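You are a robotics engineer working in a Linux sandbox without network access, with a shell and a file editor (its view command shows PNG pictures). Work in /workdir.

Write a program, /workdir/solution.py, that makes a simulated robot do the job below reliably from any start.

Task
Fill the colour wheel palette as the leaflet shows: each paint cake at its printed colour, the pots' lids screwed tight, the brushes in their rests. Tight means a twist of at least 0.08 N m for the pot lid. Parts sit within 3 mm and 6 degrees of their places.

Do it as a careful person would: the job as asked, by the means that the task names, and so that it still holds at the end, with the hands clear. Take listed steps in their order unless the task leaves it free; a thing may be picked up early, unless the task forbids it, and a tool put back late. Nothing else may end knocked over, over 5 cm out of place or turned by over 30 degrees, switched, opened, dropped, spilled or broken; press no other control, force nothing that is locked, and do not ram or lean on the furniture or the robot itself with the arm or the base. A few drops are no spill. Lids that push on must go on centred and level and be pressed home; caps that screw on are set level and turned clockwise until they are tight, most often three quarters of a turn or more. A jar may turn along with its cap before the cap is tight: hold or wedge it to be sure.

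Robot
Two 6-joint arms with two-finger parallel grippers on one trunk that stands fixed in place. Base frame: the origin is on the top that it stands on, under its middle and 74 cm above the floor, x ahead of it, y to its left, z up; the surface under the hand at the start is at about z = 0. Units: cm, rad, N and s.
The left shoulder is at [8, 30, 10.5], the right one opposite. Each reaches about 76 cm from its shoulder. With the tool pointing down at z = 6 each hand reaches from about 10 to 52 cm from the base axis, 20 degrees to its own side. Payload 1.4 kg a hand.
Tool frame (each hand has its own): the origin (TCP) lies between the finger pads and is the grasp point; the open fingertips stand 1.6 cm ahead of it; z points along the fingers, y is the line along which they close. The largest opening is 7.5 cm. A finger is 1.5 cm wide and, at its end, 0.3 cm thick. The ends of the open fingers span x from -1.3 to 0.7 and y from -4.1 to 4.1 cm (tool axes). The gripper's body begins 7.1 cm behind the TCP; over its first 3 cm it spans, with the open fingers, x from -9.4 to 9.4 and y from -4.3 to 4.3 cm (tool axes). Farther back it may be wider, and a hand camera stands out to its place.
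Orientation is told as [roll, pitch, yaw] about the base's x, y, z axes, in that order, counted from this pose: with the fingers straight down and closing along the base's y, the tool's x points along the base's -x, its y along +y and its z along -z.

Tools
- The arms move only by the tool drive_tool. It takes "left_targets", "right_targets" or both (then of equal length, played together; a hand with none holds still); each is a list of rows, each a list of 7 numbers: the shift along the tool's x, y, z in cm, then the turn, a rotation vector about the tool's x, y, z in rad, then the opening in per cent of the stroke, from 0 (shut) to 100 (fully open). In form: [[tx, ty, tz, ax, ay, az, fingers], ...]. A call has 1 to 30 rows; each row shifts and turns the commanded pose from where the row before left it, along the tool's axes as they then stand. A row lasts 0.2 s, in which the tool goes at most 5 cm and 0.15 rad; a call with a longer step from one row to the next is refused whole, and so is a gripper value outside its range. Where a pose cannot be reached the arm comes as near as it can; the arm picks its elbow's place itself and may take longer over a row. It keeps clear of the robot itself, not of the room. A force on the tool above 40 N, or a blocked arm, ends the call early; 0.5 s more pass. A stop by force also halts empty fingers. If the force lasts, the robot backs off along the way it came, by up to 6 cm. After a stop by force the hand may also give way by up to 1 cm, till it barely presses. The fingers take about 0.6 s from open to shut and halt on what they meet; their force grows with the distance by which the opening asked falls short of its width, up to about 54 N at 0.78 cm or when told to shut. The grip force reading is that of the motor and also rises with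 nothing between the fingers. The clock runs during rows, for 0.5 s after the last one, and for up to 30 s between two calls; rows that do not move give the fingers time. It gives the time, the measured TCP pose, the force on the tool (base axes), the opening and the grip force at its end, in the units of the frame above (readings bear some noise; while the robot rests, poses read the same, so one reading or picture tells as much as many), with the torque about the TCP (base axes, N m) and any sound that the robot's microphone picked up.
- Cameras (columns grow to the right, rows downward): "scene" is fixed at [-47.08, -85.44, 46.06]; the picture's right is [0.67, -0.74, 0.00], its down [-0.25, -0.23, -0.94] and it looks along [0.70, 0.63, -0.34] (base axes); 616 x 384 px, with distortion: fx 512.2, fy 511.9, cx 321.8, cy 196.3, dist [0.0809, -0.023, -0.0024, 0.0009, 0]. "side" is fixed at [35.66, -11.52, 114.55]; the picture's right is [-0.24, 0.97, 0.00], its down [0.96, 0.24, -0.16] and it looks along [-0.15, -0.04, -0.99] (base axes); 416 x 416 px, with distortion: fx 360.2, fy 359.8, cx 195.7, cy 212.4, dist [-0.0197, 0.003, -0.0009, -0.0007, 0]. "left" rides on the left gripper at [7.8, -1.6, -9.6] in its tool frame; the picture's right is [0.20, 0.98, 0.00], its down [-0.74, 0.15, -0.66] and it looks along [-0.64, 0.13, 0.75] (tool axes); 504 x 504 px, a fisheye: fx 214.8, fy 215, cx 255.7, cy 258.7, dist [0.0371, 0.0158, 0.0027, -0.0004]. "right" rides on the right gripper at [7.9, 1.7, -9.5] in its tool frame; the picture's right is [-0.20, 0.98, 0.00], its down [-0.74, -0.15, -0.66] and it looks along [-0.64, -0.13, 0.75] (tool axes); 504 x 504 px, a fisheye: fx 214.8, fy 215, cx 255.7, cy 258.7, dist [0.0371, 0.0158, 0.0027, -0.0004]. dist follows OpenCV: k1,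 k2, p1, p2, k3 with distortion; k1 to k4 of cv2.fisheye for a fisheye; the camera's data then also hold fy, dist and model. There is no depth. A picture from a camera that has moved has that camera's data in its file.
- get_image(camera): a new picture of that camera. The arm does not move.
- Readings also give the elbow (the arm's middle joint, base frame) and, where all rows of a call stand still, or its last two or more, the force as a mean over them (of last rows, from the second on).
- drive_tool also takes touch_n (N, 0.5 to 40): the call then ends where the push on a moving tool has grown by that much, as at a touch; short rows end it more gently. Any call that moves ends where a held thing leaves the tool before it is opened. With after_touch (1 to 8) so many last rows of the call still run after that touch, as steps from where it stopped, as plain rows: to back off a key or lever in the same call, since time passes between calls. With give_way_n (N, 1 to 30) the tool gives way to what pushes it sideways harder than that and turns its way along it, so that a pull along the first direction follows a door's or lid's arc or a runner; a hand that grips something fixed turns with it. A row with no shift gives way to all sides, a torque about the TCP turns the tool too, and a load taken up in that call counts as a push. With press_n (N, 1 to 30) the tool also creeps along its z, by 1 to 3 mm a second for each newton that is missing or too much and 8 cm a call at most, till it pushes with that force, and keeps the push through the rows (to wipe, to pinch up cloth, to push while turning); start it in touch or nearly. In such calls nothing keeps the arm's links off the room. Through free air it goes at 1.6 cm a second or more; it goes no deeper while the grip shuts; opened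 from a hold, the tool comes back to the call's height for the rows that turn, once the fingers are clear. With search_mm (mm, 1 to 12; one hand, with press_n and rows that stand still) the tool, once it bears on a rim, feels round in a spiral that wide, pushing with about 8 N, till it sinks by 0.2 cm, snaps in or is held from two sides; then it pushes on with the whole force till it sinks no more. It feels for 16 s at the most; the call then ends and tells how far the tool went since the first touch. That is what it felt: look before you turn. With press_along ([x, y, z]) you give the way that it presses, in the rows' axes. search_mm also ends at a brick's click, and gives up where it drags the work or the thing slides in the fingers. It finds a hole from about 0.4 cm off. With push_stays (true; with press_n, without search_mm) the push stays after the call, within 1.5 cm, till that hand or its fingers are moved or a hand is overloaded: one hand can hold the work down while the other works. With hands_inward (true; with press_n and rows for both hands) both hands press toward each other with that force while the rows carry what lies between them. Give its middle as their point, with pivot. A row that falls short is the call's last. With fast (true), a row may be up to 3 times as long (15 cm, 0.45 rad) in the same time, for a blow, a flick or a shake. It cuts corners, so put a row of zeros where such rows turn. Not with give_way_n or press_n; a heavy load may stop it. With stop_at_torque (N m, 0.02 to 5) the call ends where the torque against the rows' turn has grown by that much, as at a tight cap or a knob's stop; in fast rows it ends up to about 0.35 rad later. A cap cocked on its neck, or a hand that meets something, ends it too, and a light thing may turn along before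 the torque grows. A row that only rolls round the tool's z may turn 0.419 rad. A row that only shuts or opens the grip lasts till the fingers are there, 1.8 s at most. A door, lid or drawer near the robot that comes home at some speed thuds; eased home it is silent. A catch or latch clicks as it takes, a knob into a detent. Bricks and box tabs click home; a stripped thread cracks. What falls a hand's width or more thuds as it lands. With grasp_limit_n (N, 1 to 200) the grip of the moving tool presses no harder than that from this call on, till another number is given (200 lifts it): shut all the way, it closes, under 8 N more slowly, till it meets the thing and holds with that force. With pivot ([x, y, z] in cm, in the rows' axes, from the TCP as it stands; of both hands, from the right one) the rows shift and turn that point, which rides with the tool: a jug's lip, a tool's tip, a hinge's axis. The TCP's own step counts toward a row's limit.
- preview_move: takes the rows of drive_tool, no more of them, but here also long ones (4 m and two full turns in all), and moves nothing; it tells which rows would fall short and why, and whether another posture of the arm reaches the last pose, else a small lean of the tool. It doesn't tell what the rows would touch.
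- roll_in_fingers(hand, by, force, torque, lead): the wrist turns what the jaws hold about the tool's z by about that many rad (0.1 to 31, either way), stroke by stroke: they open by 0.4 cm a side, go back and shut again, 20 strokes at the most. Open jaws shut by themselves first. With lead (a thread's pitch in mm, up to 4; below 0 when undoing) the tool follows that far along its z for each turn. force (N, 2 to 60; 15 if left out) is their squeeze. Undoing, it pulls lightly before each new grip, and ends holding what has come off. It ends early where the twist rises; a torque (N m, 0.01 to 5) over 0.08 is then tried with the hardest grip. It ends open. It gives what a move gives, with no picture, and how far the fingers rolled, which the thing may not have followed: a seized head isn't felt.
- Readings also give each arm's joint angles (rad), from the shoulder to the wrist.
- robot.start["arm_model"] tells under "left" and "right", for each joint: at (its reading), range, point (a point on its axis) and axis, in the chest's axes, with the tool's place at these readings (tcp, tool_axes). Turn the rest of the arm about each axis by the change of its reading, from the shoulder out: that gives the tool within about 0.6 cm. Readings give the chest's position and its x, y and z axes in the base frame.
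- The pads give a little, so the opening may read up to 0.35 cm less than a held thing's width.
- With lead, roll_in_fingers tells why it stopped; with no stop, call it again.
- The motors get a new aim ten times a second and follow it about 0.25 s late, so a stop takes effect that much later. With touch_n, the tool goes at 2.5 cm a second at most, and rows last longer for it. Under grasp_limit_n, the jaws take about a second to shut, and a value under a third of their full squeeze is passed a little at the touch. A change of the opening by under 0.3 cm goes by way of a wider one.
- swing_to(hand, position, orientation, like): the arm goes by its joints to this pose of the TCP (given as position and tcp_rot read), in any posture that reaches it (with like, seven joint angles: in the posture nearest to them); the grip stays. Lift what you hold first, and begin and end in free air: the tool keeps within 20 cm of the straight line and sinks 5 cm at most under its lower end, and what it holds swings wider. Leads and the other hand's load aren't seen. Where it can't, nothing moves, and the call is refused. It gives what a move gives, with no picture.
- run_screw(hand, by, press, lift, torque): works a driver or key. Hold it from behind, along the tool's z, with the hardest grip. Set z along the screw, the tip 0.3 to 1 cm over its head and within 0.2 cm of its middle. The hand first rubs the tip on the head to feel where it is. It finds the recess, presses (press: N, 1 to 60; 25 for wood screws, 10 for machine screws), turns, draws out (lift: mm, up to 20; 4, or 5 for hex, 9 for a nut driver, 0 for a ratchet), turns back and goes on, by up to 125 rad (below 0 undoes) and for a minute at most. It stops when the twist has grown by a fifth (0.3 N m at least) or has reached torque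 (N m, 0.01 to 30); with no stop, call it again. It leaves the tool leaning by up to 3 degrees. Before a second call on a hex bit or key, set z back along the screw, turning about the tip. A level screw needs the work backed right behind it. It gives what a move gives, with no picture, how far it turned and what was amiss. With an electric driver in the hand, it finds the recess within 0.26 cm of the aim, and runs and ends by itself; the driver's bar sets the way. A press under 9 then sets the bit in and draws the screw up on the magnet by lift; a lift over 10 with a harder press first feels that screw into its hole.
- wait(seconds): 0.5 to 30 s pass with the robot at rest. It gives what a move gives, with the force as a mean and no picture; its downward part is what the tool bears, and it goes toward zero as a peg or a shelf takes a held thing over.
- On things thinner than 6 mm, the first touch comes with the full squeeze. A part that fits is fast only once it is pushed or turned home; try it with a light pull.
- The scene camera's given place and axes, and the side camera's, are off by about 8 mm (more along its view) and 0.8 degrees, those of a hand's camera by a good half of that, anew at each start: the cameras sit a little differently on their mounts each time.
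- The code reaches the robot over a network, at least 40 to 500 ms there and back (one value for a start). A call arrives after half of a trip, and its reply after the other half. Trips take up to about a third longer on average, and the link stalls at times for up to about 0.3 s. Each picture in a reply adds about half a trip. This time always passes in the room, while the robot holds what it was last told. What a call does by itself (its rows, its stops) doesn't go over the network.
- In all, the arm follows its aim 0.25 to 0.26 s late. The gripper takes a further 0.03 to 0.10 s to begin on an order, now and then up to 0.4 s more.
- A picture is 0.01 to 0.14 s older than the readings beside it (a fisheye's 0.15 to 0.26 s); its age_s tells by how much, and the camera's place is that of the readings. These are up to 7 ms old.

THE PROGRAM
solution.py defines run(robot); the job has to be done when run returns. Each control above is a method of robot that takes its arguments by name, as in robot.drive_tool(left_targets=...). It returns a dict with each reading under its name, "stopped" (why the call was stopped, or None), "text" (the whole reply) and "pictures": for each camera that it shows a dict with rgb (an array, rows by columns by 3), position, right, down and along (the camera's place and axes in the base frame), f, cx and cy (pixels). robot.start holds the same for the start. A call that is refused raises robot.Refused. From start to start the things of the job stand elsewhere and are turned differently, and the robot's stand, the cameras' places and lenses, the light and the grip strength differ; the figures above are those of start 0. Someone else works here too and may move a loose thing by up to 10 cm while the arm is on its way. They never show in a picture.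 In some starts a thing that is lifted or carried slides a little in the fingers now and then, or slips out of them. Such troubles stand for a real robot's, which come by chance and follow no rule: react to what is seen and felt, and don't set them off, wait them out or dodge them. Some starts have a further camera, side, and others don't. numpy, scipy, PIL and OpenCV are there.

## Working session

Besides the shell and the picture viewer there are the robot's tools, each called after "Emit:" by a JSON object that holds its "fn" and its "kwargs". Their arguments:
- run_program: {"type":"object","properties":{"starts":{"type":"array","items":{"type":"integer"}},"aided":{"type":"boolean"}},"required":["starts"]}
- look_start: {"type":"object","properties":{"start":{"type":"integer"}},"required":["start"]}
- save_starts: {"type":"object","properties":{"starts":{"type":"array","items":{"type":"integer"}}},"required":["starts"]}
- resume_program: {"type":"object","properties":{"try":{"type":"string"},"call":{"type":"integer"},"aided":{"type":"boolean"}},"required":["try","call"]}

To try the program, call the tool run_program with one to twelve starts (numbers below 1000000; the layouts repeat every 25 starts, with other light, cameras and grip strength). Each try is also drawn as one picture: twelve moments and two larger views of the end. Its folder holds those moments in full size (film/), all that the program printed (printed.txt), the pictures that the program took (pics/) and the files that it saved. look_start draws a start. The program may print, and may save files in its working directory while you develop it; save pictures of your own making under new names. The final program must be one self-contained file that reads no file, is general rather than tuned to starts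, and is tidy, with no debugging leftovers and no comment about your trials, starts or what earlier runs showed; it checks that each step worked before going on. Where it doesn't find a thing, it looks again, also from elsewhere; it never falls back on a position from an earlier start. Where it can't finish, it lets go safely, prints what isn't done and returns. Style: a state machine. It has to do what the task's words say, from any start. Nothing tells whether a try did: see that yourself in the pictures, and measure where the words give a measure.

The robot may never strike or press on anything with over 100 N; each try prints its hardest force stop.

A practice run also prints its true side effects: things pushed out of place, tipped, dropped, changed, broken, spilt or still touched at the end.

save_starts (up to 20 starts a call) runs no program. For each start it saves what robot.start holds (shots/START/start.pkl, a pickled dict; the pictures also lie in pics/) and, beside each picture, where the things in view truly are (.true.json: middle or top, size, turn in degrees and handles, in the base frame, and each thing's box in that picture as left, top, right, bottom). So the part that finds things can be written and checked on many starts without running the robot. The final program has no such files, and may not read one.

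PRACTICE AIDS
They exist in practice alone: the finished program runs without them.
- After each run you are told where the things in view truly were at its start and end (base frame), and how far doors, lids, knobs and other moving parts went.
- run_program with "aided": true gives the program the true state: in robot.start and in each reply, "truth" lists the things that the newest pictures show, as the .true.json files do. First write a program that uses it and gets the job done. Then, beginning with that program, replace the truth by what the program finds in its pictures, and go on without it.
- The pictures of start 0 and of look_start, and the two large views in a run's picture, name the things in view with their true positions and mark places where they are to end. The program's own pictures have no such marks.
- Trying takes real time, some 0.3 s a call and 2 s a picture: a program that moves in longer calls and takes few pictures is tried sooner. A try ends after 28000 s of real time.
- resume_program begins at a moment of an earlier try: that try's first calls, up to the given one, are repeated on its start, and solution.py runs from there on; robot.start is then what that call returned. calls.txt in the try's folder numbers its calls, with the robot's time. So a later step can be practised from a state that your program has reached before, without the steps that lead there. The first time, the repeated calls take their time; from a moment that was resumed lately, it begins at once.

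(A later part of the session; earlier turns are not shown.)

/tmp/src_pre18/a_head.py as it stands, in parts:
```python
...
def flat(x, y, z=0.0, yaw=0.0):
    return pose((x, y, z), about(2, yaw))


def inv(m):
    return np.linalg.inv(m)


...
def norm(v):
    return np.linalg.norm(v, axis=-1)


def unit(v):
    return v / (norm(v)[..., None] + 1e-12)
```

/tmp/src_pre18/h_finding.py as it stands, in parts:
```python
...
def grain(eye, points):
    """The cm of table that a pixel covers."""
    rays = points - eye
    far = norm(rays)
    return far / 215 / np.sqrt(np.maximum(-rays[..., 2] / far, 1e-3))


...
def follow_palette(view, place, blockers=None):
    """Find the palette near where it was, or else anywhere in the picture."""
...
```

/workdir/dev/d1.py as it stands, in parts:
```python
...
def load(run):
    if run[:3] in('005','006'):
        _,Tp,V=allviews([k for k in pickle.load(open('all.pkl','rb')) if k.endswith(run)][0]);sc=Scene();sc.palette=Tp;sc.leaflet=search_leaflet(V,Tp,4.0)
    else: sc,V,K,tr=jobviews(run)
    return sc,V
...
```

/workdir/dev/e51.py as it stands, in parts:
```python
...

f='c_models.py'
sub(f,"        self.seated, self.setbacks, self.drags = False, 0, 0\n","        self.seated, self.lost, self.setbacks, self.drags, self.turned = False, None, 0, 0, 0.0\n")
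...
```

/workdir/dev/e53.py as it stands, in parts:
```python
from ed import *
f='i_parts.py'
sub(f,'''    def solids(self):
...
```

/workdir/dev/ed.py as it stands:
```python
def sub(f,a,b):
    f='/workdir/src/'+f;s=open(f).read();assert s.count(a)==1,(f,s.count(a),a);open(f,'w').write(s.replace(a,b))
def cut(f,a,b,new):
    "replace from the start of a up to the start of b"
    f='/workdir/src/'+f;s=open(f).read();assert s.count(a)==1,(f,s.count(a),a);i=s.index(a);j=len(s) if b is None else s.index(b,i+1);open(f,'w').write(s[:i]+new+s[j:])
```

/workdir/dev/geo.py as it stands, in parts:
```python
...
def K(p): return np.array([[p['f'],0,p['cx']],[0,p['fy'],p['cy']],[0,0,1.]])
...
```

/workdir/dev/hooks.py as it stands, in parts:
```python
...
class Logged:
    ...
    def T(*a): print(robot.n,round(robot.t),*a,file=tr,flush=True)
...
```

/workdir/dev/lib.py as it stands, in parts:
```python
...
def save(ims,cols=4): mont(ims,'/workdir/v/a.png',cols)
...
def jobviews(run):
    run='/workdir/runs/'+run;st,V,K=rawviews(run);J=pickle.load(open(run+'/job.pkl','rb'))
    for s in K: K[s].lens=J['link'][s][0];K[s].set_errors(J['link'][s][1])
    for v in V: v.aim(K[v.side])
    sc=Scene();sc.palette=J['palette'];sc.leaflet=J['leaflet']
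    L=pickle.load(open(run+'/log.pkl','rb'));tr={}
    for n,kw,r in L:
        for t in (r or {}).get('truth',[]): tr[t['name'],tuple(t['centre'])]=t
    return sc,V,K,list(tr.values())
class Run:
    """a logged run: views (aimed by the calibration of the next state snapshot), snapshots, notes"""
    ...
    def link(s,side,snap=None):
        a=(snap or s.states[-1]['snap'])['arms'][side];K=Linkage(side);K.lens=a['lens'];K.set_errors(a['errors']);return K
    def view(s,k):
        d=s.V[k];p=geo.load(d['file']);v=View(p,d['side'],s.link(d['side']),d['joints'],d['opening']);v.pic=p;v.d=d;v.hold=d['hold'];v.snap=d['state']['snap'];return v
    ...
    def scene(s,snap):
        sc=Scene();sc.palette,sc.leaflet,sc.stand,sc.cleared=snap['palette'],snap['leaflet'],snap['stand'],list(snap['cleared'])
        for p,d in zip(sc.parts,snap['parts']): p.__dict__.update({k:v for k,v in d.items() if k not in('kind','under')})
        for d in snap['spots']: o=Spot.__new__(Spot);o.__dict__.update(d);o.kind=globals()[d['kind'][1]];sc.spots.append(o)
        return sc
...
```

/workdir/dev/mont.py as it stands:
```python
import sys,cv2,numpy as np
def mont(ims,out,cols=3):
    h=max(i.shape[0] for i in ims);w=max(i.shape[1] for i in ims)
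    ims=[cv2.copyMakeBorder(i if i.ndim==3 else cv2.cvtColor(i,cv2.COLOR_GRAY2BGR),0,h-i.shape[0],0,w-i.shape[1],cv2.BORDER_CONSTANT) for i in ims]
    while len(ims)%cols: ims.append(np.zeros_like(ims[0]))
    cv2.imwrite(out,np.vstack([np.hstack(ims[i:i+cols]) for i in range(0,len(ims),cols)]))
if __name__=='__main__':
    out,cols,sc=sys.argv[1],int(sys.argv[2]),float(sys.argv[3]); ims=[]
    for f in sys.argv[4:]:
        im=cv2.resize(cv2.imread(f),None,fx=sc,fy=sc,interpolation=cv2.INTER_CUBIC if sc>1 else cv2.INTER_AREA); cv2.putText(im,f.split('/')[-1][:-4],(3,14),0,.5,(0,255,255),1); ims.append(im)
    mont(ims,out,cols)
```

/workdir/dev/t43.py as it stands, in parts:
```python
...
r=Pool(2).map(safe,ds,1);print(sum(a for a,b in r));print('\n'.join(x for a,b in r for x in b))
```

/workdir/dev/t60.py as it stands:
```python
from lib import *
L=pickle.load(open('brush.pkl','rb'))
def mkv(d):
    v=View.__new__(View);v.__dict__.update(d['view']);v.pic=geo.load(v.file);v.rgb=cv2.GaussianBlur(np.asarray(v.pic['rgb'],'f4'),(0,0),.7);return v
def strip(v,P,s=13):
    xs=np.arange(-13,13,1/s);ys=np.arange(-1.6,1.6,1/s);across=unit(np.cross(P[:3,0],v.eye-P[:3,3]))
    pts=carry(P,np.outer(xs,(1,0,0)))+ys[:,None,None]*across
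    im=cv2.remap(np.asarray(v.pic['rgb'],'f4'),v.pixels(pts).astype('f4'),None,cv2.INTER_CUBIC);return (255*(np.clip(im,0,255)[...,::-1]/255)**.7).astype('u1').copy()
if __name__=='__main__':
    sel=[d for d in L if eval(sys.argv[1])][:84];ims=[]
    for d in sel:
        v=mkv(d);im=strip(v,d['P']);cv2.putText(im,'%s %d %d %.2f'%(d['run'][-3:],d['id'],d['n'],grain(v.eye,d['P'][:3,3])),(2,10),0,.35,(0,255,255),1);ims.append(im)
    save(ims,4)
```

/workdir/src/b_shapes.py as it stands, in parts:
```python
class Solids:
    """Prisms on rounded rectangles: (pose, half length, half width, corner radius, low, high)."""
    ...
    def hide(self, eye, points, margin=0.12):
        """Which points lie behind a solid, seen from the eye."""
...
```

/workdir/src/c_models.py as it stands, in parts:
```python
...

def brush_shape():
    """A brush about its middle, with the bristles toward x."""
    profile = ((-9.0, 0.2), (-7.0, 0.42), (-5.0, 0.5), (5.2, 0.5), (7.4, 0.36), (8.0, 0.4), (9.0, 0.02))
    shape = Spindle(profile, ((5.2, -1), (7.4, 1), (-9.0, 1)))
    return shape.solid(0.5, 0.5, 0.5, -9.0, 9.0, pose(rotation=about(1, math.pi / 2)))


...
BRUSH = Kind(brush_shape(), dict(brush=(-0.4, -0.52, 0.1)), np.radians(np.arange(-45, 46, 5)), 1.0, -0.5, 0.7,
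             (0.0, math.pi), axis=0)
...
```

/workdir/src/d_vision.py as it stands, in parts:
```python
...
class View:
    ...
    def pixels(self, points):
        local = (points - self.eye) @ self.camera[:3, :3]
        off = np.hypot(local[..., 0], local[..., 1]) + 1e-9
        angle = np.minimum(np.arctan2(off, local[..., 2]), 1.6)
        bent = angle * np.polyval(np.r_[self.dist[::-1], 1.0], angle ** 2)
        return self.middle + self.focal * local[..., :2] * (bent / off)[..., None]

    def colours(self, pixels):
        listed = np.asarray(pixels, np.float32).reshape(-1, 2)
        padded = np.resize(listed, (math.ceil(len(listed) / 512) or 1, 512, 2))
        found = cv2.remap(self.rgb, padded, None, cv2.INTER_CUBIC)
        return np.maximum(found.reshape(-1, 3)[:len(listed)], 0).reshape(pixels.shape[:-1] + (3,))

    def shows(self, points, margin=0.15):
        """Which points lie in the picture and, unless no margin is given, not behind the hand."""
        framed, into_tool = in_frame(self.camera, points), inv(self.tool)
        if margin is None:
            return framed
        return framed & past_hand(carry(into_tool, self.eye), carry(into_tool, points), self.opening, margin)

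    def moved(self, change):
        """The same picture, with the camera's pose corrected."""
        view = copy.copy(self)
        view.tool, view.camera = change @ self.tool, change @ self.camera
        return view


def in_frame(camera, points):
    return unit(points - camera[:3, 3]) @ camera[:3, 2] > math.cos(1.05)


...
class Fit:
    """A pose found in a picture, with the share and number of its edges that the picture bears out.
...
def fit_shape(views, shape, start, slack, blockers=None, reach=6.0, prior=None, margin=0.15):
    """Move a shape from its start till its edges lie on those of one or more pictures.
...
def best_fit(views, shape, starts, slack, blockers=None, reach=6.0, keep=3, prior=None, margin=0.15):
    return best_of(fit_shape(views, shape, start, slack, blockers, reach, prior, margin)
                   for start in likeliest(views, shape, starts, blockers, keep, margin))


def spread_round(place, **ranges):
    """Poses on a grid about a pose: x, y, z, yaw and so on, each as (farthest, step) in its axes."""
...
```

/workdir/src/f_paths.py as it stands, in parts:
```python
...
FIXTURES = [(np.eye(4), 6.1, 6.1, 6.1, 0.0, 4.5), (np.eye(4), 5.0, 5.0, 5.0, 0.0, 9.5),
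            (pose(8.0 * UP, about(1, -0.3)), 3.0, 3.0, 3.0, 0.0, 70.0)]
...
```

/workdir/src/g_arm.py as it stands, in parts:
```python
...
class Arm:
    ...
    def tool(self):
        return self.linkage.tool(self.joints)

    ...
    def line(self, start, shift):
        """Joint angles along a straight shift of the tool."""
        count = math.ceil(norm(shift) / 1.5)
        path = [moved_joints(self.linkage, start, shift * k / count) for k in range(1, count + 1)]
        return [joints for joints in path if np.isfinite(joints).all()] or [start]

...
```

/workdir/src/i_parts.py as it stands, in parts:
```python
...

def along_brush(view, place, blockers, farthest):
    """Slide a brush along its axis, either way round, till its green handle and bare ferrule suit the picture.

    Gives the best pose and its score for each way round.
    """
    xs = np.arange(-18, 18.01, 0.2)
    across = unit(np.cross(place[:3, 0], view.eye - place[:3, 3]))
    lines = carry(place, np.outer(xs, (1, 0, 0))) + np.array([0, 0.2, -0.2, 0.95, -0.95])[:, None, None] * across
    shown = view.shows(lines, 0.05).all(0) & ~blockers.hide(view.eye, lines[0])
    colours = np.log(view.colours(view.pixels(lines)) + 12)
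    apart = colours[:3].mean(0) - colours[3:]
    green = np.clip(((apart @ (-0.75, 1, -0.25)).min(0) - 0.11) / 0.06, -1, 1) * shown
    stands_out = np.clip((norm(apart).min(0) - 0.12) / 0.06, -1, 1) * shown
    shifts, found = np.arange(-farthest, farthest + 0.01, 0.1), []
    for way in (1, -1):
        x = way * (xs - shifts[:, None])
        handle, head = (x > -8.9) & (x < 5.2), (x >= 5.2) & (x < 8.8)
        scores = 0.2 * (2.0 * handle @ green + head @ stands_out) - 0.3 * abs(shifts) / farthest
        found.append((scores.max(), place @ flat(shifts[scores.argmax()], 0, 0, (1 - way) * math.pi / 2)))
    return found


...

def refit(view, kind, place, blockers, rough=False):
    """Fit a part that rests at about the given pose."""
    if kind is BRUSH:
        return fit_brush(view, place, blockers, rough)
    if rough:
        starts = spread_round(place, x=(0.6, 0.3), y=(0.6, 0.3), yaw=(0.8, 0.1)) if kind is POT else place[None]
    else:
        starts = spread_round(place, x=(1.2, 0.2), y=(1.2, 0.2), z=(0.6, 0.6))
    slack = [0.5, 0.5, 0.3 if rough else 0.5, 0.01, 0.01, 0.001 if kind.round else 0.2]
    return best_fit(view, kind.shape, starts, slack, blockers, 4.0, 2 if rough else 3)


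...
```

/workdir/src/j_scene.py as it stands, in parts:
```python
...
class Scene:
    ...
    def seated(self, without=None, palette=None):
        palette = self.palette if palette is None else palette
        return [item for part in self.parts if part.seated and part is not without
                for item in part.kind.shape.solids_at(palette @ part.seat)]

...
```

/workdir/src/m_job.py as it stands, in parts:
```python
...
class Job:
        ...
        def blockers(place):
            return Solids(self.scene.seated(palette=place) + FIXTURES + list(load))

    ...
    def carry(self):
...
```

View /workdir/v/a.png

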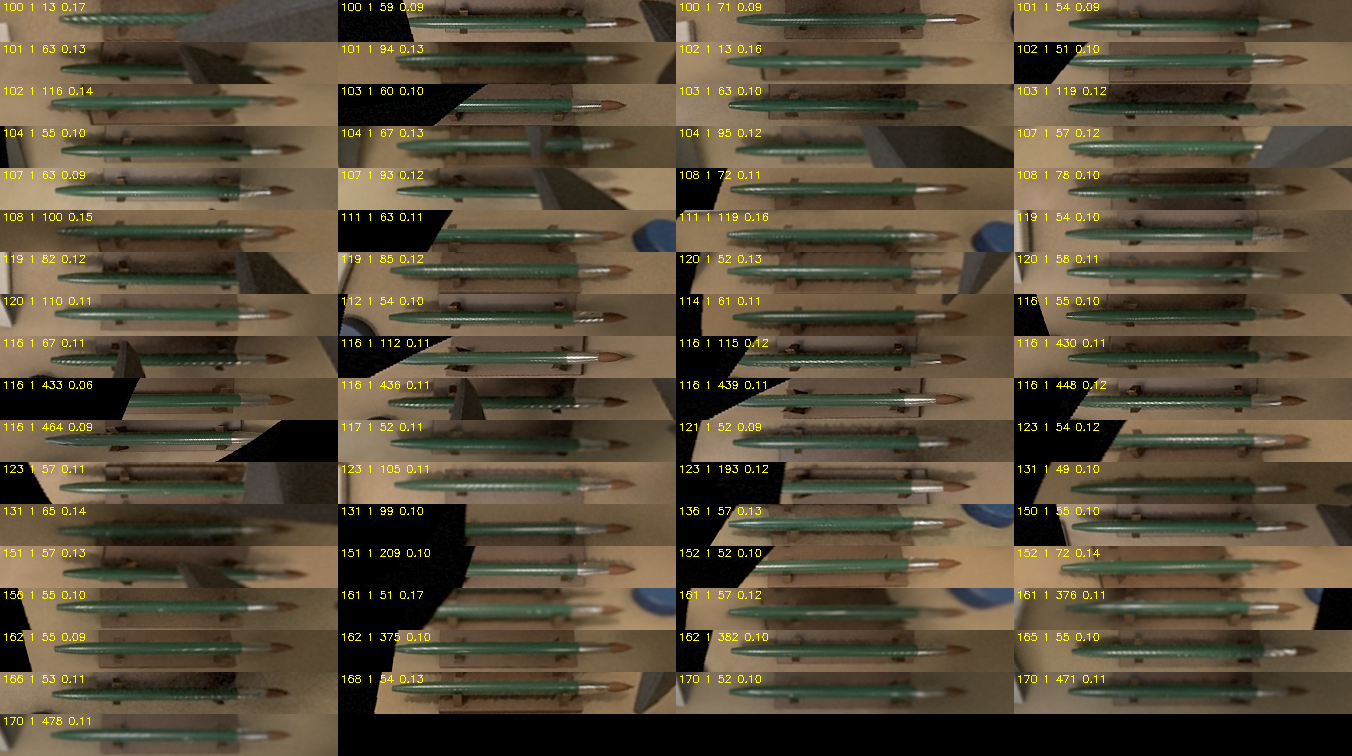

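```bash
cd /workdir/dev && cat > t61.py <<'E'
from lib import *
from t60 import strip
def one(d):
    R=Run(d.split('/')[-1]);out=[]
    for j in (14,15):
        c=[]
        for k,dv in enumerate(R.V):
            sn=dv['state']['snap']
            if not sn['parts'][j]['seated'] or dv['state']['name'] not in('inspect','check','align'): continue
            seat=sn['palette']@sn['parts'][j]['seat'];K=R.link(dv['side']);cam=K.tool(dv['joints'])@K.mount
            if in_frame(cam,carry(seat,np.outer([-9,0,9],(1,0,0)))).all():
                c.append((abs(unit(cam[:3,3]-seat[:3,3])@seat[:3,0])+3*grain(cam[:3,3],seat[:3,3]),k))
        m=0
        for _,k in sorted(c):
            v=R.view(k);sc=R.scene(v.snap);seat=sc.palette@sc.parts[j].seat
            if v.shows(carry(seat,np.outer([-9,-8,4,5,6,7,8,9],(1,0,0)))).mean()<.8: continue
            f=follow_palette(v,sc.palette,Solids(sc.seated()))
            if f is None: continue
            v=v.moved(inv(f.place));P=sc.parts[j].seat
            im=strip(v,P,20)[:,60:-60].copy()
            for x in(-9,-4,4,5.2,7.4): u=int(round((x+10)*20));cv2.line(im,(u,0),(u,14),(0,0,255),1);cv2.line(im,(u,50),(u,64),(0,0,255),1)
            cv2.putText(im,'%s %d %d'%(d[-3:],j,v.d['n']),(130,10),0,.4,(0,255,255),1);out.append(im)
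            v.file=v.d['file'];del v.snap,v.d,v.pic,v.rgb;DATA.append(dict(run=d[-12:],n=R.V[k]['n'],state='seated',P=P,view=dict(v.__dict__),id=j));m+=1
            if m==2: break
    return out,DATA[-len(out):] if out else []
DATA=[]
from multiprocessing import Pool
ds=[glob.glob('/workdir/runs/'+r)[0] for r in '017*114 017*117 017*121 019*152 019*156 019*161 019*162 019*165 019*166 019*168 016*103 016*100 016*108 016*102'.split()]
res=Pool(2).map(one,ds,1);save(sum([r[0] for r in res],[]),4);pickle.dump(sum([r[1] for r in res],[]),open('brush2.pkl','wb'))
E
time python t61.py
```

```text
real	0m7.474s
user	0m12.602s
sys	0m0.734s
```

View /workdir/v/a.png

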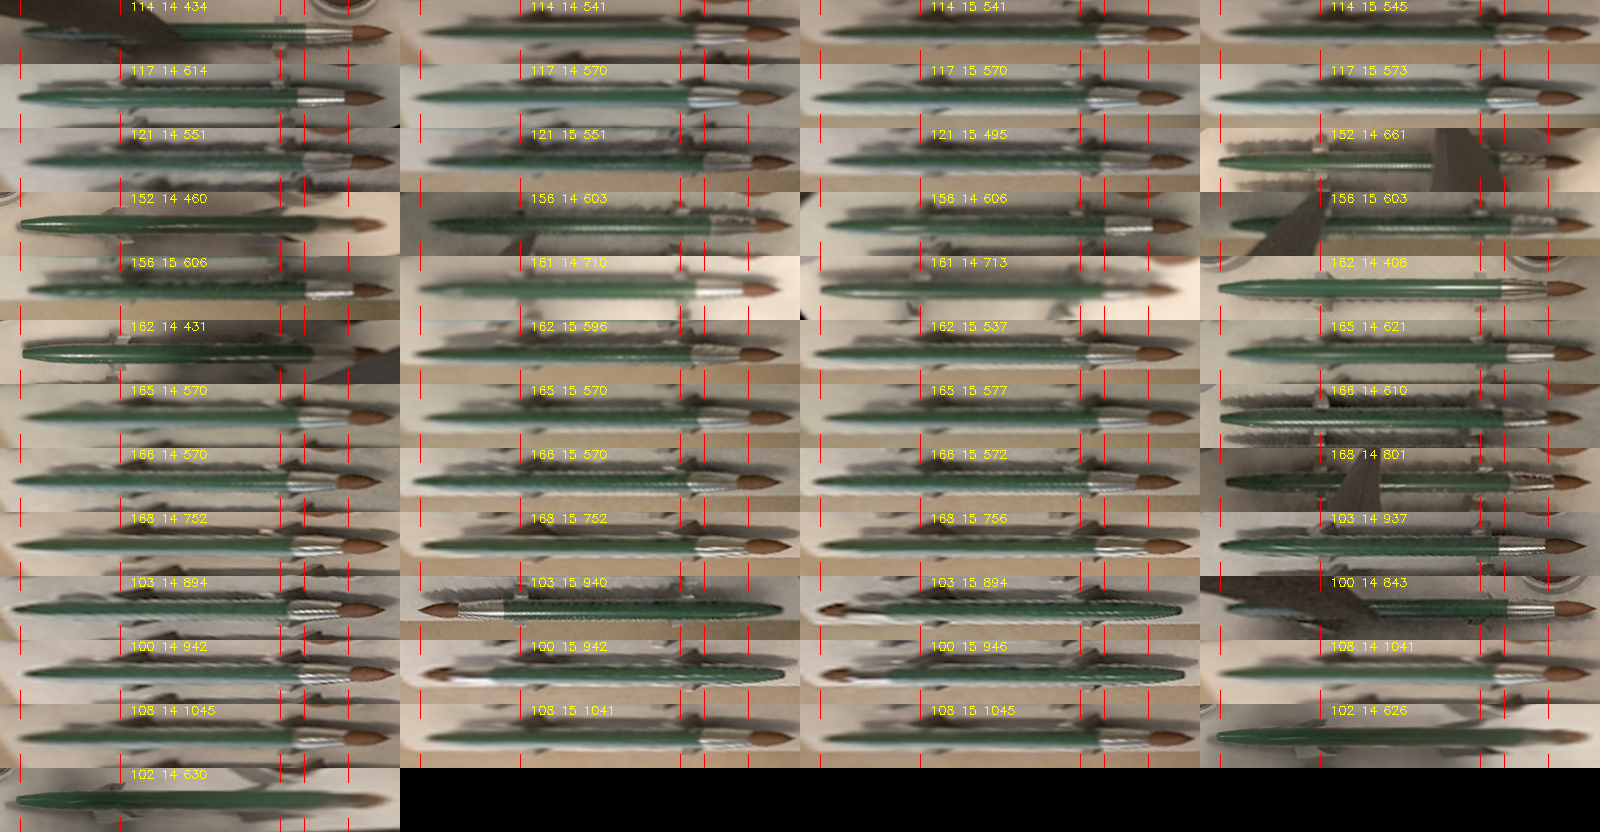

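```bash
cd /workdir/dev && cat > t62.py <<'E'
from lib import *
from t60 import mkv,L
L=L+pickle.load(open('brush2.pkl','rb'))
def prof(v,place,blockers):
    xs=np.arange(-14,14.01,.1)
    across = unit(np.cross(place[:3, 0], v.eye - place[:3, 3]))
    lines = carry(place, np.outer(xs, (1, 0, 0))) + np.array([0, 0.22, -0.22, 0.9, -0.9])[:, None, None] * across
    shown = v.shows(lines, 0.05).all(0) & ~blockers.hide(v.eye, lines[0])
    c=np.log(v.colours(v.pixels(lines))+12);u=c[...,0]-c[...,1]
    g=c@(-.75,1,-.25)
    return shown,(g[:3].max(0)-g[3:].max(0)),(u[:3].mean(0)-u[3:].max(0)),c[:3].mean((0,2))-c[3:].mean((0,2))
rows=[]
for d in L:
    v=mkv(d);B=Solids(d.get('fixed',FIXTURES))
    f=best_fit(v,BRUSH.shape,spread_round(d['P'],y=(.9,.15),yaw=(.05,.025)),[0.01, 0.4, 0.3, 0.001, 0.01, 0.08],B,4.,1)
    d['axis']=f.place;d['share']=f.share
    s,g,r,b=prof(v,f.place,B)
    def col(x,k):
        im=np.zeros((len(x),3));im[:,1]=np.clip(x*k,0,1);im[:,2]=np.clip(-x*k,0,1);im[~s]=(.4,0,0);return im
    rows.append(np.concatenate([col(g,3),col(r,4),col(b,1.5)]))
pickle.dump(L,open('brush3.pkl','wb'))
o=np.argsort([{'reach':1,'seated':2}.get(d['state'],0) for d in L],kind='stable')
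im=(np.array(rows)[o]*255).astype('u1');cv2.imwrite('/workdir/v/a.png',cv2.resize(im,None,fx=2,fy=3,interpolation=0));print(len(L),np.percentile([d['share'] for d in L],[5,10,25,50]))
E
time python t62.py
```

```text
281 [0.57  0.628 0.726 0.806]
real	0m10.734s
user	0m10.768s
sys	0m0.143s
```

View /workdir/v/a.png

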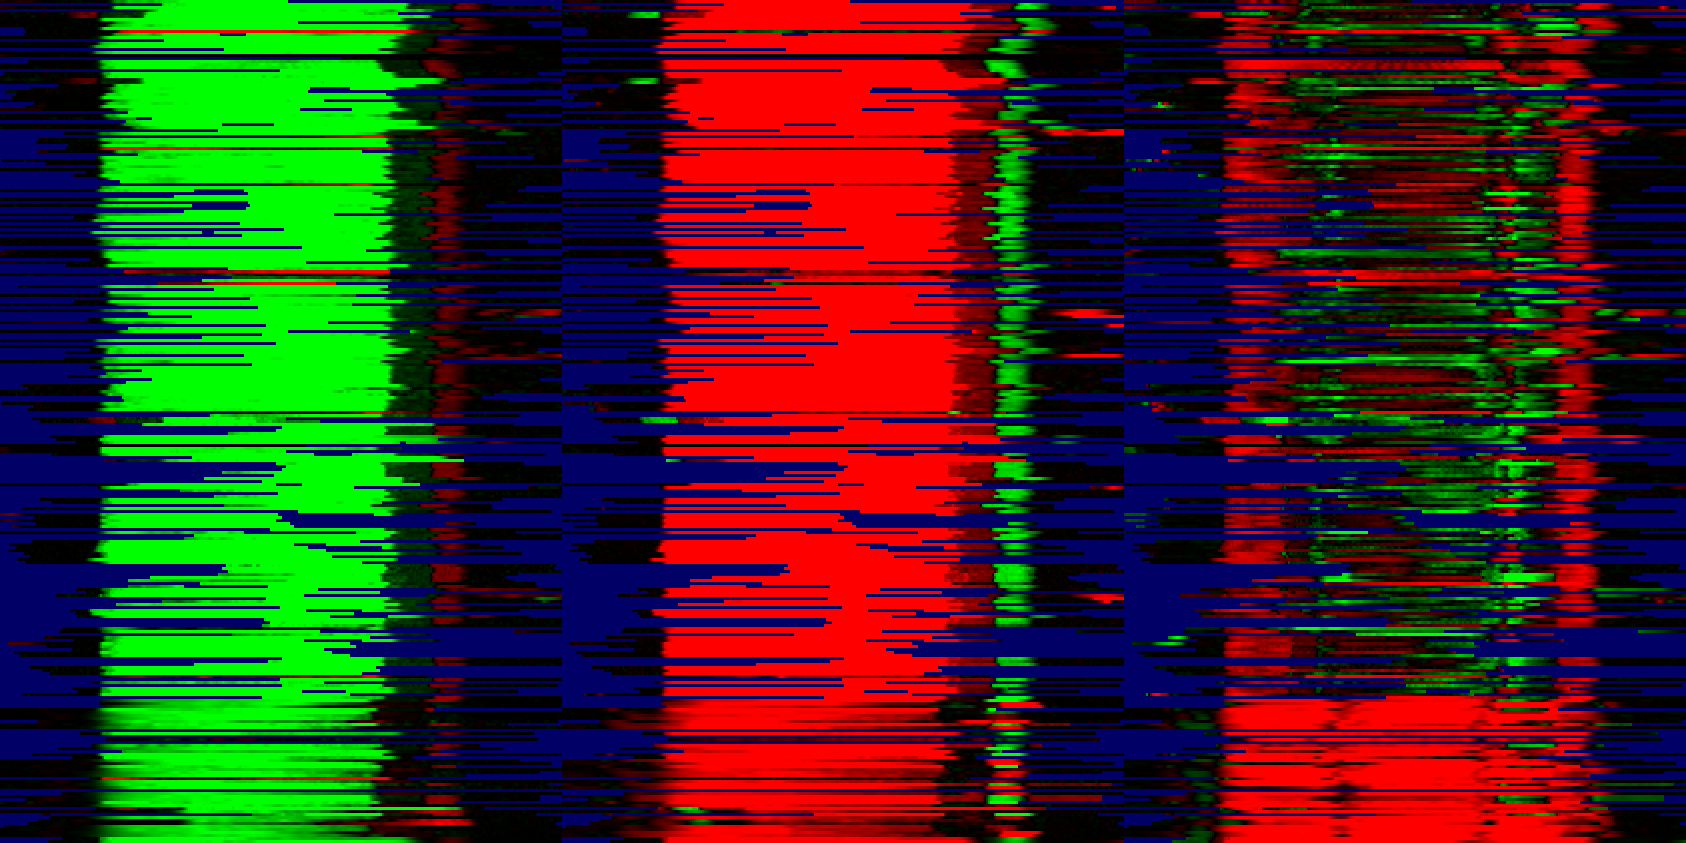

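```bash
cd /workdir && cat src/i_z_fallen.py; grep -n "def " src/a_head.py src/h_finding.py src/f_paths.py src/e_kinematics.py; cat dev/ed.py
```

```text
# ------------------------------------------------------------------ finding a part that fell

PAN_COLOUR = (0.4, -0.13, 0.2)


def likeness(colours, own):
    """How well colours pass for a part's own, in light or shade."""
    own = np.asarray(own)
    depth = np.clip(colours[..., 1:] @ own[1:] / (own[1:] @ own[1:]), 0.7, 1.3)
    hue = norm(colours[..., 1:] - depth[..., None] * own[1:]) / (0.09 + 0.14 * norm(own[1:]))
    shade = np.maximum(abs(colours[..., 0] - own[0] + 0.2) - 0.5, 0) / 0.25
    return np.exp(-0.5 * (hue ** 2 + shade ** 2))


def skin_of(kind):
    """Points all over a part, with their normals and whether they belong to a cake's pan."""
    _, a, b, corner, low, high = kind.shape.solids[0]
    ring, normals = outline(a, b, corner, 0.7)
    rows = [(point * size + z * UP, way * UP, kind is CAKE and way < 0)
            for z, way in ((low, -1), (high, 1)) for size in (0.35, 0.75) for point in ring[::2]]
    rows += [(point + share * high * UP, normal, False) for point, normal in zip(ring, normals) for share in (0.48, 0.8)]
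    return [np.array(column) for column in zip(*rows)]


def attitudes(kind, leaning):
    """The ways in which a part can lie on the table, or also lean on something, with how unlikely each is."""
    if kind.round:
        tilts = (0, 90, 180) + (20, 42, 66, 115, 140, 160) * leaning
        return [(about(2, yaw) @ about(1, math.radians(tilt)), tilt % 90 > 0) for tilt in tilts
                for yaw in np.radians(np.arange(0, 360, 15 if tilt == 90 else 30) if tilt % 180 else [0])]
    rests = [(np.eye(3), 180), (about(0, math.pi / 2), 180), (about(1, math.pi / 2), 180)]
    if kind is POT:
        rests = [(np.eye(3), 90), (about(1, math.pi), 90), (about(1, math.pi / 2), 360)]
    leans = [np.eye(3)] + [about(axis, angle) for axis in (0, 1) for angle in (-0.4, 0.4)] * leaning
    return [(about(2, yaw) @ lean @ rest, k > 0) for rest, period in rests for k, lean in enumerate(leans)
            for yaw in np.radians(np.arange(0, period, 30 if k else 15))]


class Hunt:
    """The search of one picture for a part that may lie in any way, on the table or on the palette."""

    def __init__(self, view, kind, colour, ground, blockers):
        self.view, self.kind, self.colour, self.ground, self.blockers = view, kind, colour, ground, blockers
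        self.above, self.skin = Overhead(view, 1.2, 0.2), skin_of(kind)
        self.body = np.concatenate([carry(frame, outline(a, b, corner, 0.5)[0] + z * UP)
                                    for frame, a, b, corner, *ends in kind.shape.solids for z in ends])
        points = self.above.points[::8, ::8][self.above.shown[::8, ::8]] * (1, 1, 0)
        points = points[~ground.hide(view.eye, points, 0.5) & ~blockers.hide(view.eye, points, 0.5)]
        self.table = np.median(view.colours(view.pixels(points)), 0) if len(points) > 10 else None

    def suspects(self, near):
        """What the picture shows that may be the part, the likeliest first."""
        if self.table is None:
            return []
        if self.kind is BRUSH:
            found = [BrushSuspect(self, place) for height in (0.5, 2.2) for place in brush_guesses(self.view, height)
                     if self.blockers.gap(place[None, :3, 3])[0] > 0.0]
            return sorted(found, key=lambda suspect: -suspect.score)
        colours = against_table(self.above.rgb, self.table)
        field = likeness(colours, self.colour)
        if self.kind is CAKE:
            on_table = self.ground.gap(self.above.points, 1.0) > 0.5
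            field = np.maximum(field, 0.6 * likeness(colours, PAN_COLOUR) * on_table)
        field, size = (field * self.above.shown).astype(np.float32), self.kind.width / Overhead.STEP
        score = cv2.GaussianBlur(field, (0, 0), 0.22 * size) - cv2.GaussianBlur(field, (0, 0), 0.75 * size)
        peaks = self.above.peaks(score, 0.08, 2.0, 60)
        points = np.array([self.above.points[at] for at in peaks]).reshape(-1, 3)
        taken = self.blockers.hide(self.view.eye, points, -0.3) | (self.blockers.gap(points) < 0.3)
        promise = np.array([score[at] for at in peaks]) * np.exp(-norm(points - near) / 20) * np.where(taken, 0.3, 1.0)
        return sorted((Suspect(self, points[k]) for k in np.argsort(-promise)[:4]), key=lambda suspect: -suspect.score)

    def alike(self, places, points, weights, colour):
        """For like poses: how much some points of the part look like a colour."""
        sample = carry(places[len(places) // 2], points)
        weights = weights * self.view.shows(sample) * ~self.blockers.hide(self.view.eye, sample)
        colours = against_table(self.view.colours(self.view.pixels(carry(places, points))), self.table)
        return likeness(colours, colour) @ weights, weights.sum()

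    def coat(self, places):
        """For like poses: how well the part's colour fills its outline and ends there."""
        points, normals, pan = self.skin
        eye = carry(inv(places[len(places) // 2]), self.view.eye)
        facing = np.maximum((unit(eye - points) * normals).sum(1) - 0.15, 0)
        own, painted = self.alike(places, points, facing * ~pan, self.colour)
        pale, bare = self.alike(places, points[pan], facing[pan], PAN_COLOUR) if pan.any() else (0.0, 0.0)
        sight = unit(eye - self.kind.middle)
        across = np.linalg.svd(sight[None])[2][1:]
        outward = about(2, np.arange(20) * math.pi / 10)[:, :2, 0] @ across
        rim = self.body[(outward @ self.body.T).argmax(1)] + 0.45 * outward
        spill, around = self.alike(places, rim, np.ones(len(rim)), self.colour)
        return (own - 0.3 * (bare - pale)) / (painted + 1.5) - 1.2 * spill / (around + 2)

    def lay(self, point, rotations):
        """For each attitude: the part's likeliest pose near the line of sight through a point, and its score."""
        view, kind = self.view, self.kind
        sight = (view.eye - point) / (view.eye - point)[2]
        line = point + (np.arange(8.0, 0.0, -0.1) - point[2])[:, None] * sight
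        floor = np.max((line[:, 2] - 1.15) * (self.ground.gap(line - 0.9 * UP) < 0), initial=0.0)
        reach = (0.55 * kind.width, 0.09 * kind.width)
        grid, places, scores = spread_round(np.eye(4), x=reach, y=reach)[:, :3, 3], [], []
        for rotation in rotations:
            middle = rotation @ kind.middle
            height = floor + middle[2] - (self.body @ rotation[2]).min()
            tries = pose(point + (height - point[2]) * sight - middle + grid, rotation)
            step, shown, _ = edge_steps(view, kind.shape, tries, self.blockers)
            score = (step * shown).sum(1) / (shown.sum(1) + 10) + 0.6 * self.coat(tries)
            places.append(tries[score.argmax()])
            scores.append(score.max())
        return np.array(places), np.array(scores)

    def refine(self, place, leans):
        fit = fit_fallen(self.view, self.kind, place[None], self.blockers, 1, 0.15 if leans else 0.03)
        return fit.place, fit.evidence / (14 * self.kind.width) + 0.6 * self.coat(fit.place[None])[0]


class Suspect:
    """A patch that may be a fallen part, with what the pictures so far say of the way it lies."""

    def __init__(self, hunt, point):
        crowded = bool(hunt.ground.gap(point[None])[0] < hunt.kind.width / 2 + 1.2)
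        self.rotations, self.leans = map(np.array, zip(*attitudes(hunt.kind, crowded)))
        self.sights = []
        self.add(hunt, point)

    def add(self, hunt, point):
        self.sights.append((hunt, *hunt.lay(point, self.rotations)))
        rough = np.mean([scores for _, _, scores in self.sights], 0) - 0.04 * self.leans
        found = []
        for k in np.argsort(-rough)[:8]:
            places, scores = zip(*[seen.refine(laid[k], self.leans[k]) for seen, laid, _ in self.sights])
            found.append((np.mean(scores) - 0.06 * self.leans[k], places[-1]))
        self.score, self.place = max(found, key=lambda item: item[0])


class BrushSuspect:
    """A green bar that may be a fallen brush; pictures from several sides tell how high it lies."""

    def __init__(self, hunt, place):
        fit = fit_brush(hunt.view, place, hunt.blockers, True)
        self.views, self.place, self.score = [hunt.view], fit.place, fit.share

    def add(self, hunt, point):
        self.views.append(hunt.view)
        sight = unit(self.views[0].eye - point)
        starts = spread_round(self.place, y=(0.3, 0.15), pitch=(0.15, 0.05), yaw=(0.15, 0.025))
        starts = np.concatenate([shifted(starts, way * sight) for way in np.arange(-2.1, 2.2, 0.3)])
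        fit = fit_fallen(self.views, BRUSH, starts, hunt.blockers)
        self.place, self.score = fit.place, fit.share
src/a_head.py:19:def turn(vector):
src/a_head.py:23:def turn_of(matrix):
src/a_head.py:27:def about(axis, angle):
src/a_head.py:39:def pose(position=(0.0, 0.0, 0.0), rotation=None):
src/a_head.py:47:def flat(x, y, z=0.0, yaw=0.0):
src/a_head.py:51:def inv(m):
src/a_head.py:55:def carry(m, points):
src/a_head.py:61:def shifted(m, shift):
src/a_head.py:67:def nudged(m, step):
src/a_head.py:72:def between(a, b):
src/a_head.py:78:def yaw_of(m):
src/a_head.py:82:def level(m, height):
src/a_head.py:87:def tilt_of(m):
src/a_head.py:91:def wrapped(angle, period=2 * math.pi):
src/a_head.py:95:def norm(v):
src/a_head.py:99:def unit(v):
src/h_finding.py:10:    def __init__(self, view, height, coarsest=0.3):
src/h_finding.py:21:    def usable(view, points, coarsest):
src/h_finding.py:24:    def offsets(self, reach):
src/h_finding.py:30:    def match(field, pattern):
src/h_finding.py:37:    def peaks(self, score, least, apart, most):
src/h_finding.py:44:def grain(eye, points):
src/h_finding.py:54:def is_palette(fit):
src/h_finding.py:58:def search_palette(view, blockers=None):
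src/h_finding.py:78:def follow_palette(view, place, blockers=None):
src/h_finding.py:88:def behind_palette(palette):
src/h_finding.py:94:def search_leaflet(views, palette, farthest):
src/f_paths.py:17:def finger_balls(opening):
src/f_paths.py:36:    def __init__(self, linkage, opening, load=None):
src/f_paths.py:45:    def centres(self, joints):
src/f_paths.py:49:    def solids(self, joints):
src/f_paths.py:55:    def gaps(self, joints, solids):
src/f_paths.py:66:    def clearance(self, joints, solids):
src/f_paths.py:73:def moved_joints(linkage, joints, shift):
src/f_paths.py:79:def waypoints(linkage, joints, other):
src/f_paths.py:91:def detours(linkage, joints):
src/f_paths.py:101:def steps_between(a, b):
src/f_paths.py:105:def shortest_way(nodes, clear):
src/f_paths.py:125:def groped_way(start, goal, clear):
src/f_paths.py:130:    def reach(tree, target):
src/f_paths.py:148:def find_route(body, start, goal, solids, lower_solids):
src/f_paths.py:154:    def test(obstacles, margin, slope):
src/f_paths.py:157:        def clear(joints):
src/e_kinematics.py:11:def link_frames(joints):
src/e_kinematics.py:20:def solve_joints(tool):
src/e_kinematics.py:41:    def __init__(self, side):
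src/e_kinematics.py:51:    def set_errors(self, errors):
src/e_kinematics.py:57:    def frames(self, joints):
src/e_kinematics.py:60:    def tool(self, joints):
src/e_kinematics.py:63:    def joints(self, tool):
src/e_kinematics.py:66:    def room(self, joints):
src/e_kinematics.py:75:    def dislike(self, joints):
src/e_kinematics.py:84:    def __init__(self, view, place):
src/e_kinematics.py:93:    def misfit(self, linkage, place):
src/e_kinematics.py:98:def calibrate(linkages, sightings, palette, moves):
src/e_kinematics.py:106:    def misfit(values):
src/e_kinematics.py:120:def explain(linkages, sightings, palette, moves):
src/e_kinematics.py:132:def find_lens(views, lens):
def sub(f,a,b):
    f='/workdir/src/'+f;s=open(f).read();assert s.count(a)==1,(f,s.count(a),a);open(f,'w').write(s.replace(a,b))
def cut(f,a,b,new):
    "replace from the start of a up to the start of b"
    f='/workdir/src/'+f;s=open(f).read();assert s.count(a)==1,(f,s.count(a),a);i=s.index(a);j=len(s) if b is None else s.index(b,i+1);open(f,'w').write(s[:i]+new+s[j:])
```

```bash
cd /workdir/dev && cat > e60.py <<'E'
from ed import *
cut('i_parts.py','def along_brush(','def refit(','''def brush_bands(view, place, blockers, xs):
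    """Along a brush's axis: running sums of how much each bit looks like its green handle and its red-brown bristles."""
    across = unit(np.cross(place[:3, 0], view.eye - place[:3, 3]))
    lines = carry(place, np.outer(xs, (1, 0, 0))) + np.array([0, 0.15, -0.15, 0.9, -0.9])[:, None, None] * across
    shown = view.shows(lines, 0.05).all(0) & ~blockers.hide(view.eye, lines[0])
    colours = np.log(view.colours(view.pixels(lines)) + 12)
    green, red = colours @ (-0.75, 1, -0.25), colours @ (1, -1, 0)
    greener, redder = green[:3].mean(0) - green[3:].max(0), red[:3].mean(0) - np.median(red[3:][:, shown | ~shown.any()])
    half = max(0.5 * np.percentile(greener * shown, 85), 0.08)
    bristly = np.clip((redder - 0.09) / 0.04, -1, 1) * np.where(red[:3].mean(0) < red[3:].min(0) + 0.04, redder < 0.09, 1)
    return np.cumsum(np.array([np.clip(3 * (greener / half - 1), -1, 1), bristly]) * shown, 1) * (xs[1] - xs[0])


def along_brush(views, place, blockers, farthest):
    """Slide a brush along its axis till its colours suit the pictures; gives a pose and a score for each way round."""
    xs, shifts, ways = np.arange(-18, 18.01, 0.1), np.arange(-farthest, farthest + 0.01, 0.05), np.array([[1], [-1]])
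    scores = -0.3 * abs(shifts) / farthest + 0.0 * ways
    for view in np.atleast_1d(views):
        eye = carry(inv(place), view.eye)
        green, red = brush_bands(view, place, blockers, xs)
        tail, collar, root, tip = [shifts + ways * x + radius * (shifts + ways * x - eye[0]) / norm(eye[1:]) - 0.05
                                   for x, radius in BRUSH_BANDS]
        scores += ways * (np.interp(collar, xs, green) - np.interp(tail, xs, green))
        scores += ways * (np.interp(tip, xs, red) - np.interp(root, xs, red))
    return [(place @ flat(shifts[row.argmax()], 0, 0, yaw), row.max()) for row, yaw in zip(scores, (0, math.pi))]


def fit_brush(view, place, blockers, rough):
    """Fit a brush; one that is seen for the first time has to show which end is which."""
    starts = spread_round(place, y=(0.3 if rough else 0.9, 0.15), yaw=(0.05, 0.025))
    axis = best_fit(view, BRUSH.shape, starts, [0.01, 0.4, 0.3, 0.001, 0.01, 0.08], blockers, 4.0, 1).place
    (start, score), (reversed_start, other_score) = along_brush(view, axis, blockers, 7.0 if rough else 4.5)
    if rough and (max(score, other_score) < 7.0 or abs(score - other_score) < 1.2):
        return Fit(place)
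    start = reversed_start if other_score > score + (1.2 if rough else 2.2) else start
    return fit_shape(view, BRUSH.shape, start, [0.05, 0.4, 0.3, 0.001, 0.01, 0.08], blockers, 3.0)


''')
sub('c_models.py','''def brush_shape():
    """A brush about its middle, with the bristles toward x."""
    profile = ((-9.0, 0.2), (-7.0, 0.42), (-5.0, 0.5), (5.2, 0.5), (7.4, 0.36), (8.0, 0.4), (9.0, 0.02))
''','''BRUSH_BANDS = ((-9.0, 0.0), (5.15, 0.5), (7.35, 0.36), (9.05, 0.0))


def brush_shape():
    """A brush about its middle, with the bristles toward x; its bands are the handle, the ferrule and the bristles."""
    profile = ((-9.0, 0.2), (-7.0, 0.42), (-5.0, 0.5), (5.2, 0.5), (7.4, 0.36), (8.1, 0.4), (9.3, 0.02))
''')
E
python e60.py; cat > t63.py <<'E'
from lib import *
from t60 import mkv,strip
L=pickle.load(open('brush3.pkl','rb'));res=[]
rev={('100',2),('103',2),('100',15),('103',15)}
ims=[]
for d in L:
    v=mkv(d);B=Solids(d.get('fixed',FIXTURES))
    (p,a),(q,b)=along_brush(v,d['axis'],B,7.)
    if (d['run'][-3:],d['id']) in rev: p,q,a,b=q,p,b,a
    d['m']=a-b;d['s']=a;d['dx']=(inv(d['P'])@p)[0,3]
    if a-b<1.2 and d['share']>.6:
        im=strip(v,d['axis']);cv2.putText(im,'%s %d %d m%.1f s%.1f'%(d['run'][-3:],d['id'],d['n'],a-b,a),(2,10),0,.35,(0,255,255),1);ims.append(im)
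for st in('search','reach','seated'):
    S=[d for d in L if d['state']==st and d['share']>.6];print(st,len(S),'margin',np.percentile([d['m'] for d in S],[0,2,5,10,25,50,75]),'score',np.percentile([d['s'] for d in S],[0,2,5,10,25,50,75]))
for d in L:
    if d['state']=='seated': print(d['run'][-3:],d['id'],d['n'],'%.2f'%d['dx'],end=' | ')
save(ims,4)
E
python t63.py
```

```text
search 125 margin [-3.73  -0.009  0.631  0.902  1.291  1.709  2.613] score [-15.836  -4.017   5.632   7.499  10.181  12.678  14.53 ]
reach 93 margin [-2.212 -0.361  0.036  0.15   0.901  1.629  1.761] score [-9.064 -0.02   6.485  7.056  8.692 10.649 12.346]
seated 38 margin [-2.245 -1.046 -0.621 -0.517 -0.273  1.243  2.17 ] score [-9.28  -8.904 -8.668 -1.308  2.448  7.895 13.795]
114 14 434 0.26 | 114 14 541 0.05 | 114 15 541 -3.05 | 114 15 545 -4.59 | 117 14 614 -0.15 | 117 14 570 -0.05 | 117 15 570 0.00 | 117 15 573 -0.05 | 121 14 551 -6.48 | 121 15 551 0.15 | 121 15 495 -0.04 | 152 14 661 -0.00 | 152 14 460 0.05 | 156 14 603 -0.00 | 156 14 606 -6.99 | 156 15 603 -0.00 | 156 15 606 0.25 | 161 14 710 -0.30 | 161 14 713 0.00 | 162 14 408 -0.00 | 162 14 431 0.05 | 162 15 596 -0.05 | 162 15 537 -0.00 | 165 14 621 0.15 | 165 14 570 -0.00 | 165 15 570 0.00 | 165 15 577 -0.04 | 166 14 610 6.99 | 166 14 570 -0.05 | 166 15 570 0.05 | 166 15 572 -0.00 | 168 14 801 -0.00 | 168 14 752 -4.90 | 168 15 752 0.15 | 168 15 756 0.15 | 103 14 937 -0.06 | 103 14 894 -0.15 | 103 15 940 0.20 | 103 15 894 1.09 | 100 14 843 0.25 | 100 14 942 -5.49 | 100 15 942 1.38 | 100 15 946 6.98 | 108 14 1041 -0.15 | 108 14 1045 -0.15 | 108 15 1041 -0.05 | 108 15 1045 -0.15 | 102 14 626 -0.05 | 102 14 630 0.05 | 
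```

View /workdir/v/a.png

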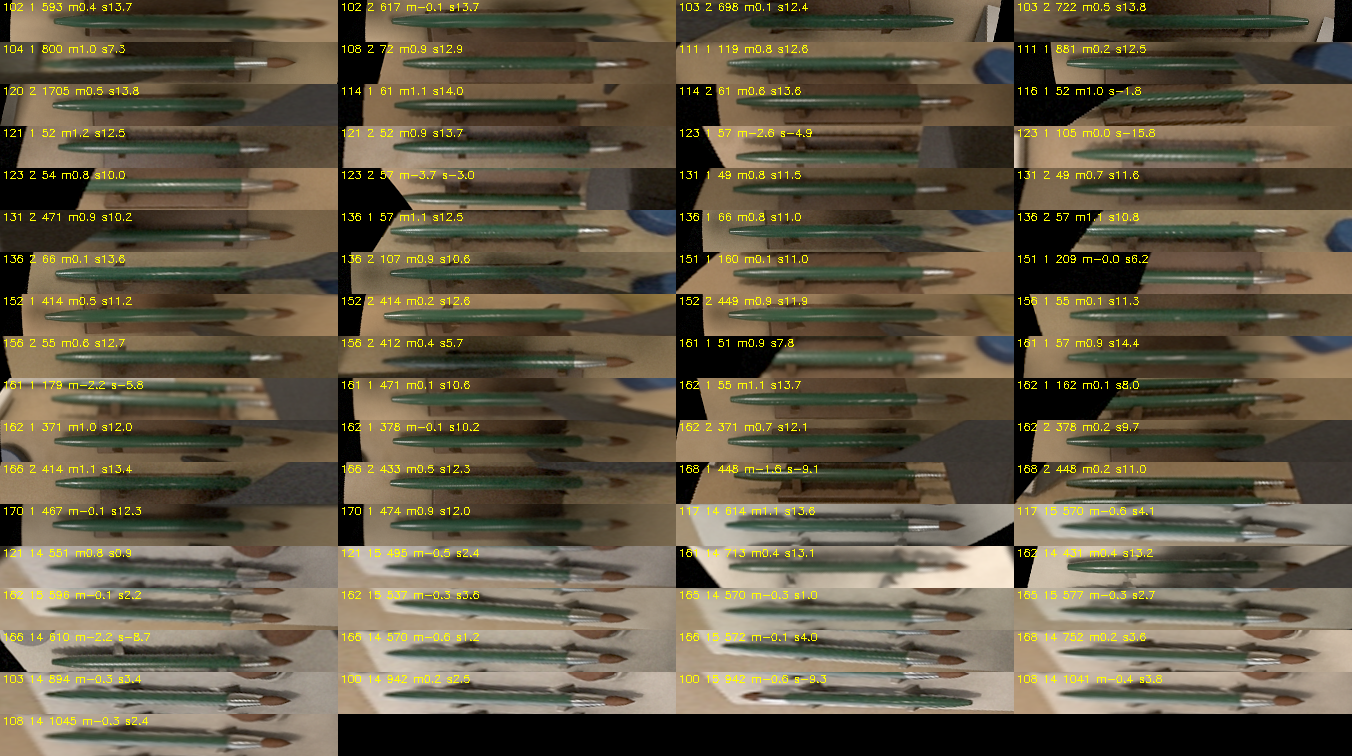

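```bash
cd /workdir/dev && cat > t64.py <<'E'
from lib import *
from t60 import mkv,strip
L=pickle.load(open('brush3.pkl','rb'))
rev={('100',2),('103',2),('100',15),('103',15)}
F={}
for d in L:
    v=mkv(d);B=Solids(d.get('fixed',FIXTURES));ax=d['P'] if d['state']=='seated' else d['axis']
    (p,a),(q,b)=along_brush(v,ax,B,5.)
    if (d['run'][-3:],d['id']) in rev: p,q,a,b=q,p,b,a
    if a<7: continue
    eye=carry(inv(p),v.eye);across = unit(np.cross(p[:3, 0], v.eye - p[:3, 3]))
    for name,xs,r in(('handle',np.arange(-8,4.5,.5),.5),('ferrule',np.arange(5.5,7.1,.2),.43),('bristle',np.arange(7.7,8.8,.15),.3),('tipzone',np.arange(8.9,9.25,.1),0),('bg',np.arange(-12.8,-9.5,.3),0)):
        xs=xs+r*(xs-eye[0])/norm(eye[1:])
        lines = carry(p, np.outer(xs, (1, 0, 0))) + np.array([0, 0.15, -0.15, 0.9, -0.9])[:, None, None] * across
        shown = v.shows(lines, 0.05).all(0) & ~B.hide(v.eye, lines[0])
        if shown.sum()<2: continue
        c=np.log(v.colours(v.pixels(lines))+12);red=c@(1,-1,0);blue=c@(0,-1,1);rb=c@(1,0,-1)
        f=[red[:3].mean(0)-red[3:].mean(0),blue[:3].mean(0)-blue[3:].mean(0),c[:3].mean((0,2))-c[3:].mean((0,2))]
        F.setdefault((d['state']=='seated',name),[]).append(np.median(np.array(f)[:,shown],1))
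for k in sorted(F): print(k,len(F[k]),*np.percentile(F[k],[3,15,50,85,97],axis=0).T.round(2))
E
python t64.py
```

```text
(False, 'bg') 126 [-0.01 -0.    0.    0.    0.01] [-0.01 -0.    0.    0.01  0.01] [-0.13 -0.02  0.01  0.02  0.05]
(False, 'bristle') 157 [0.12 0.16 0.2  0.22 0.24] [-0.12 -0.09 -0.07 -0.03 -0.  ] [-0.73 -0.61 -0.49 -0.4  -0.31]
(False, 'ferrule') 163 [-0.17 -0.15 -0.11 -0.08 -0.06] [0.03 0.08 0.14 0.22 0.26] [-0.46 -0.19  0.08  0.53  0.89]
(False, 'handle') 206 [-0.67 -0.62 -0.52 -0.41 -0.36] [-0.1  -0.03  0.02  0.08  0.13] [-0.37 -0.15  0.02  0.23  0.42]
(False, 'tipzone') 152 [0.04 0.08 0.11 0.15 0.19] [-0.12 -0.1  -0.07 -0.04 -0.01] [-0.65 -0.54 -0.4  -0.29 -0.2 ]
(True, 'bg') 36 [-0.06 -0.02 -0.    0.01  0.01] [-0.02 -0.01  0.    0.02  0.08] [-0.06 -0.02  0.01  0.14  0.21]
(True, 'bristle') 41 [0.16 0.25 0.3  0.33 0.34] [-0.26 -0.24 -0.2  -0.13 -0.11] [-0.99 -0.94 -0.85 -0.75 -0.62]
(True, 'ferrule') 44 [-0.07 -0.06 -0.02  0.01  0.03] [-0.11 -0.04  0.01  0.05  0.06] [-1.03 -0.46 -0.09  0.09  0.26]
(True, 'handle') 45 [-0.43 -0.41 -0.36 -0.32 -0.28] [-0.17 -0.14 -0.12 -0.09 -0.06] [-0.91 -0.86 -0.77 -0.68 -0.59]
(True, 'tipzone') 38 [0.02 0.04 0.09 0.14 0.23] [-0.16 -0.11 -0.05  0.02  0.04] [-0.85 -0.76 -0.52 -0.35 -0.26]
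```

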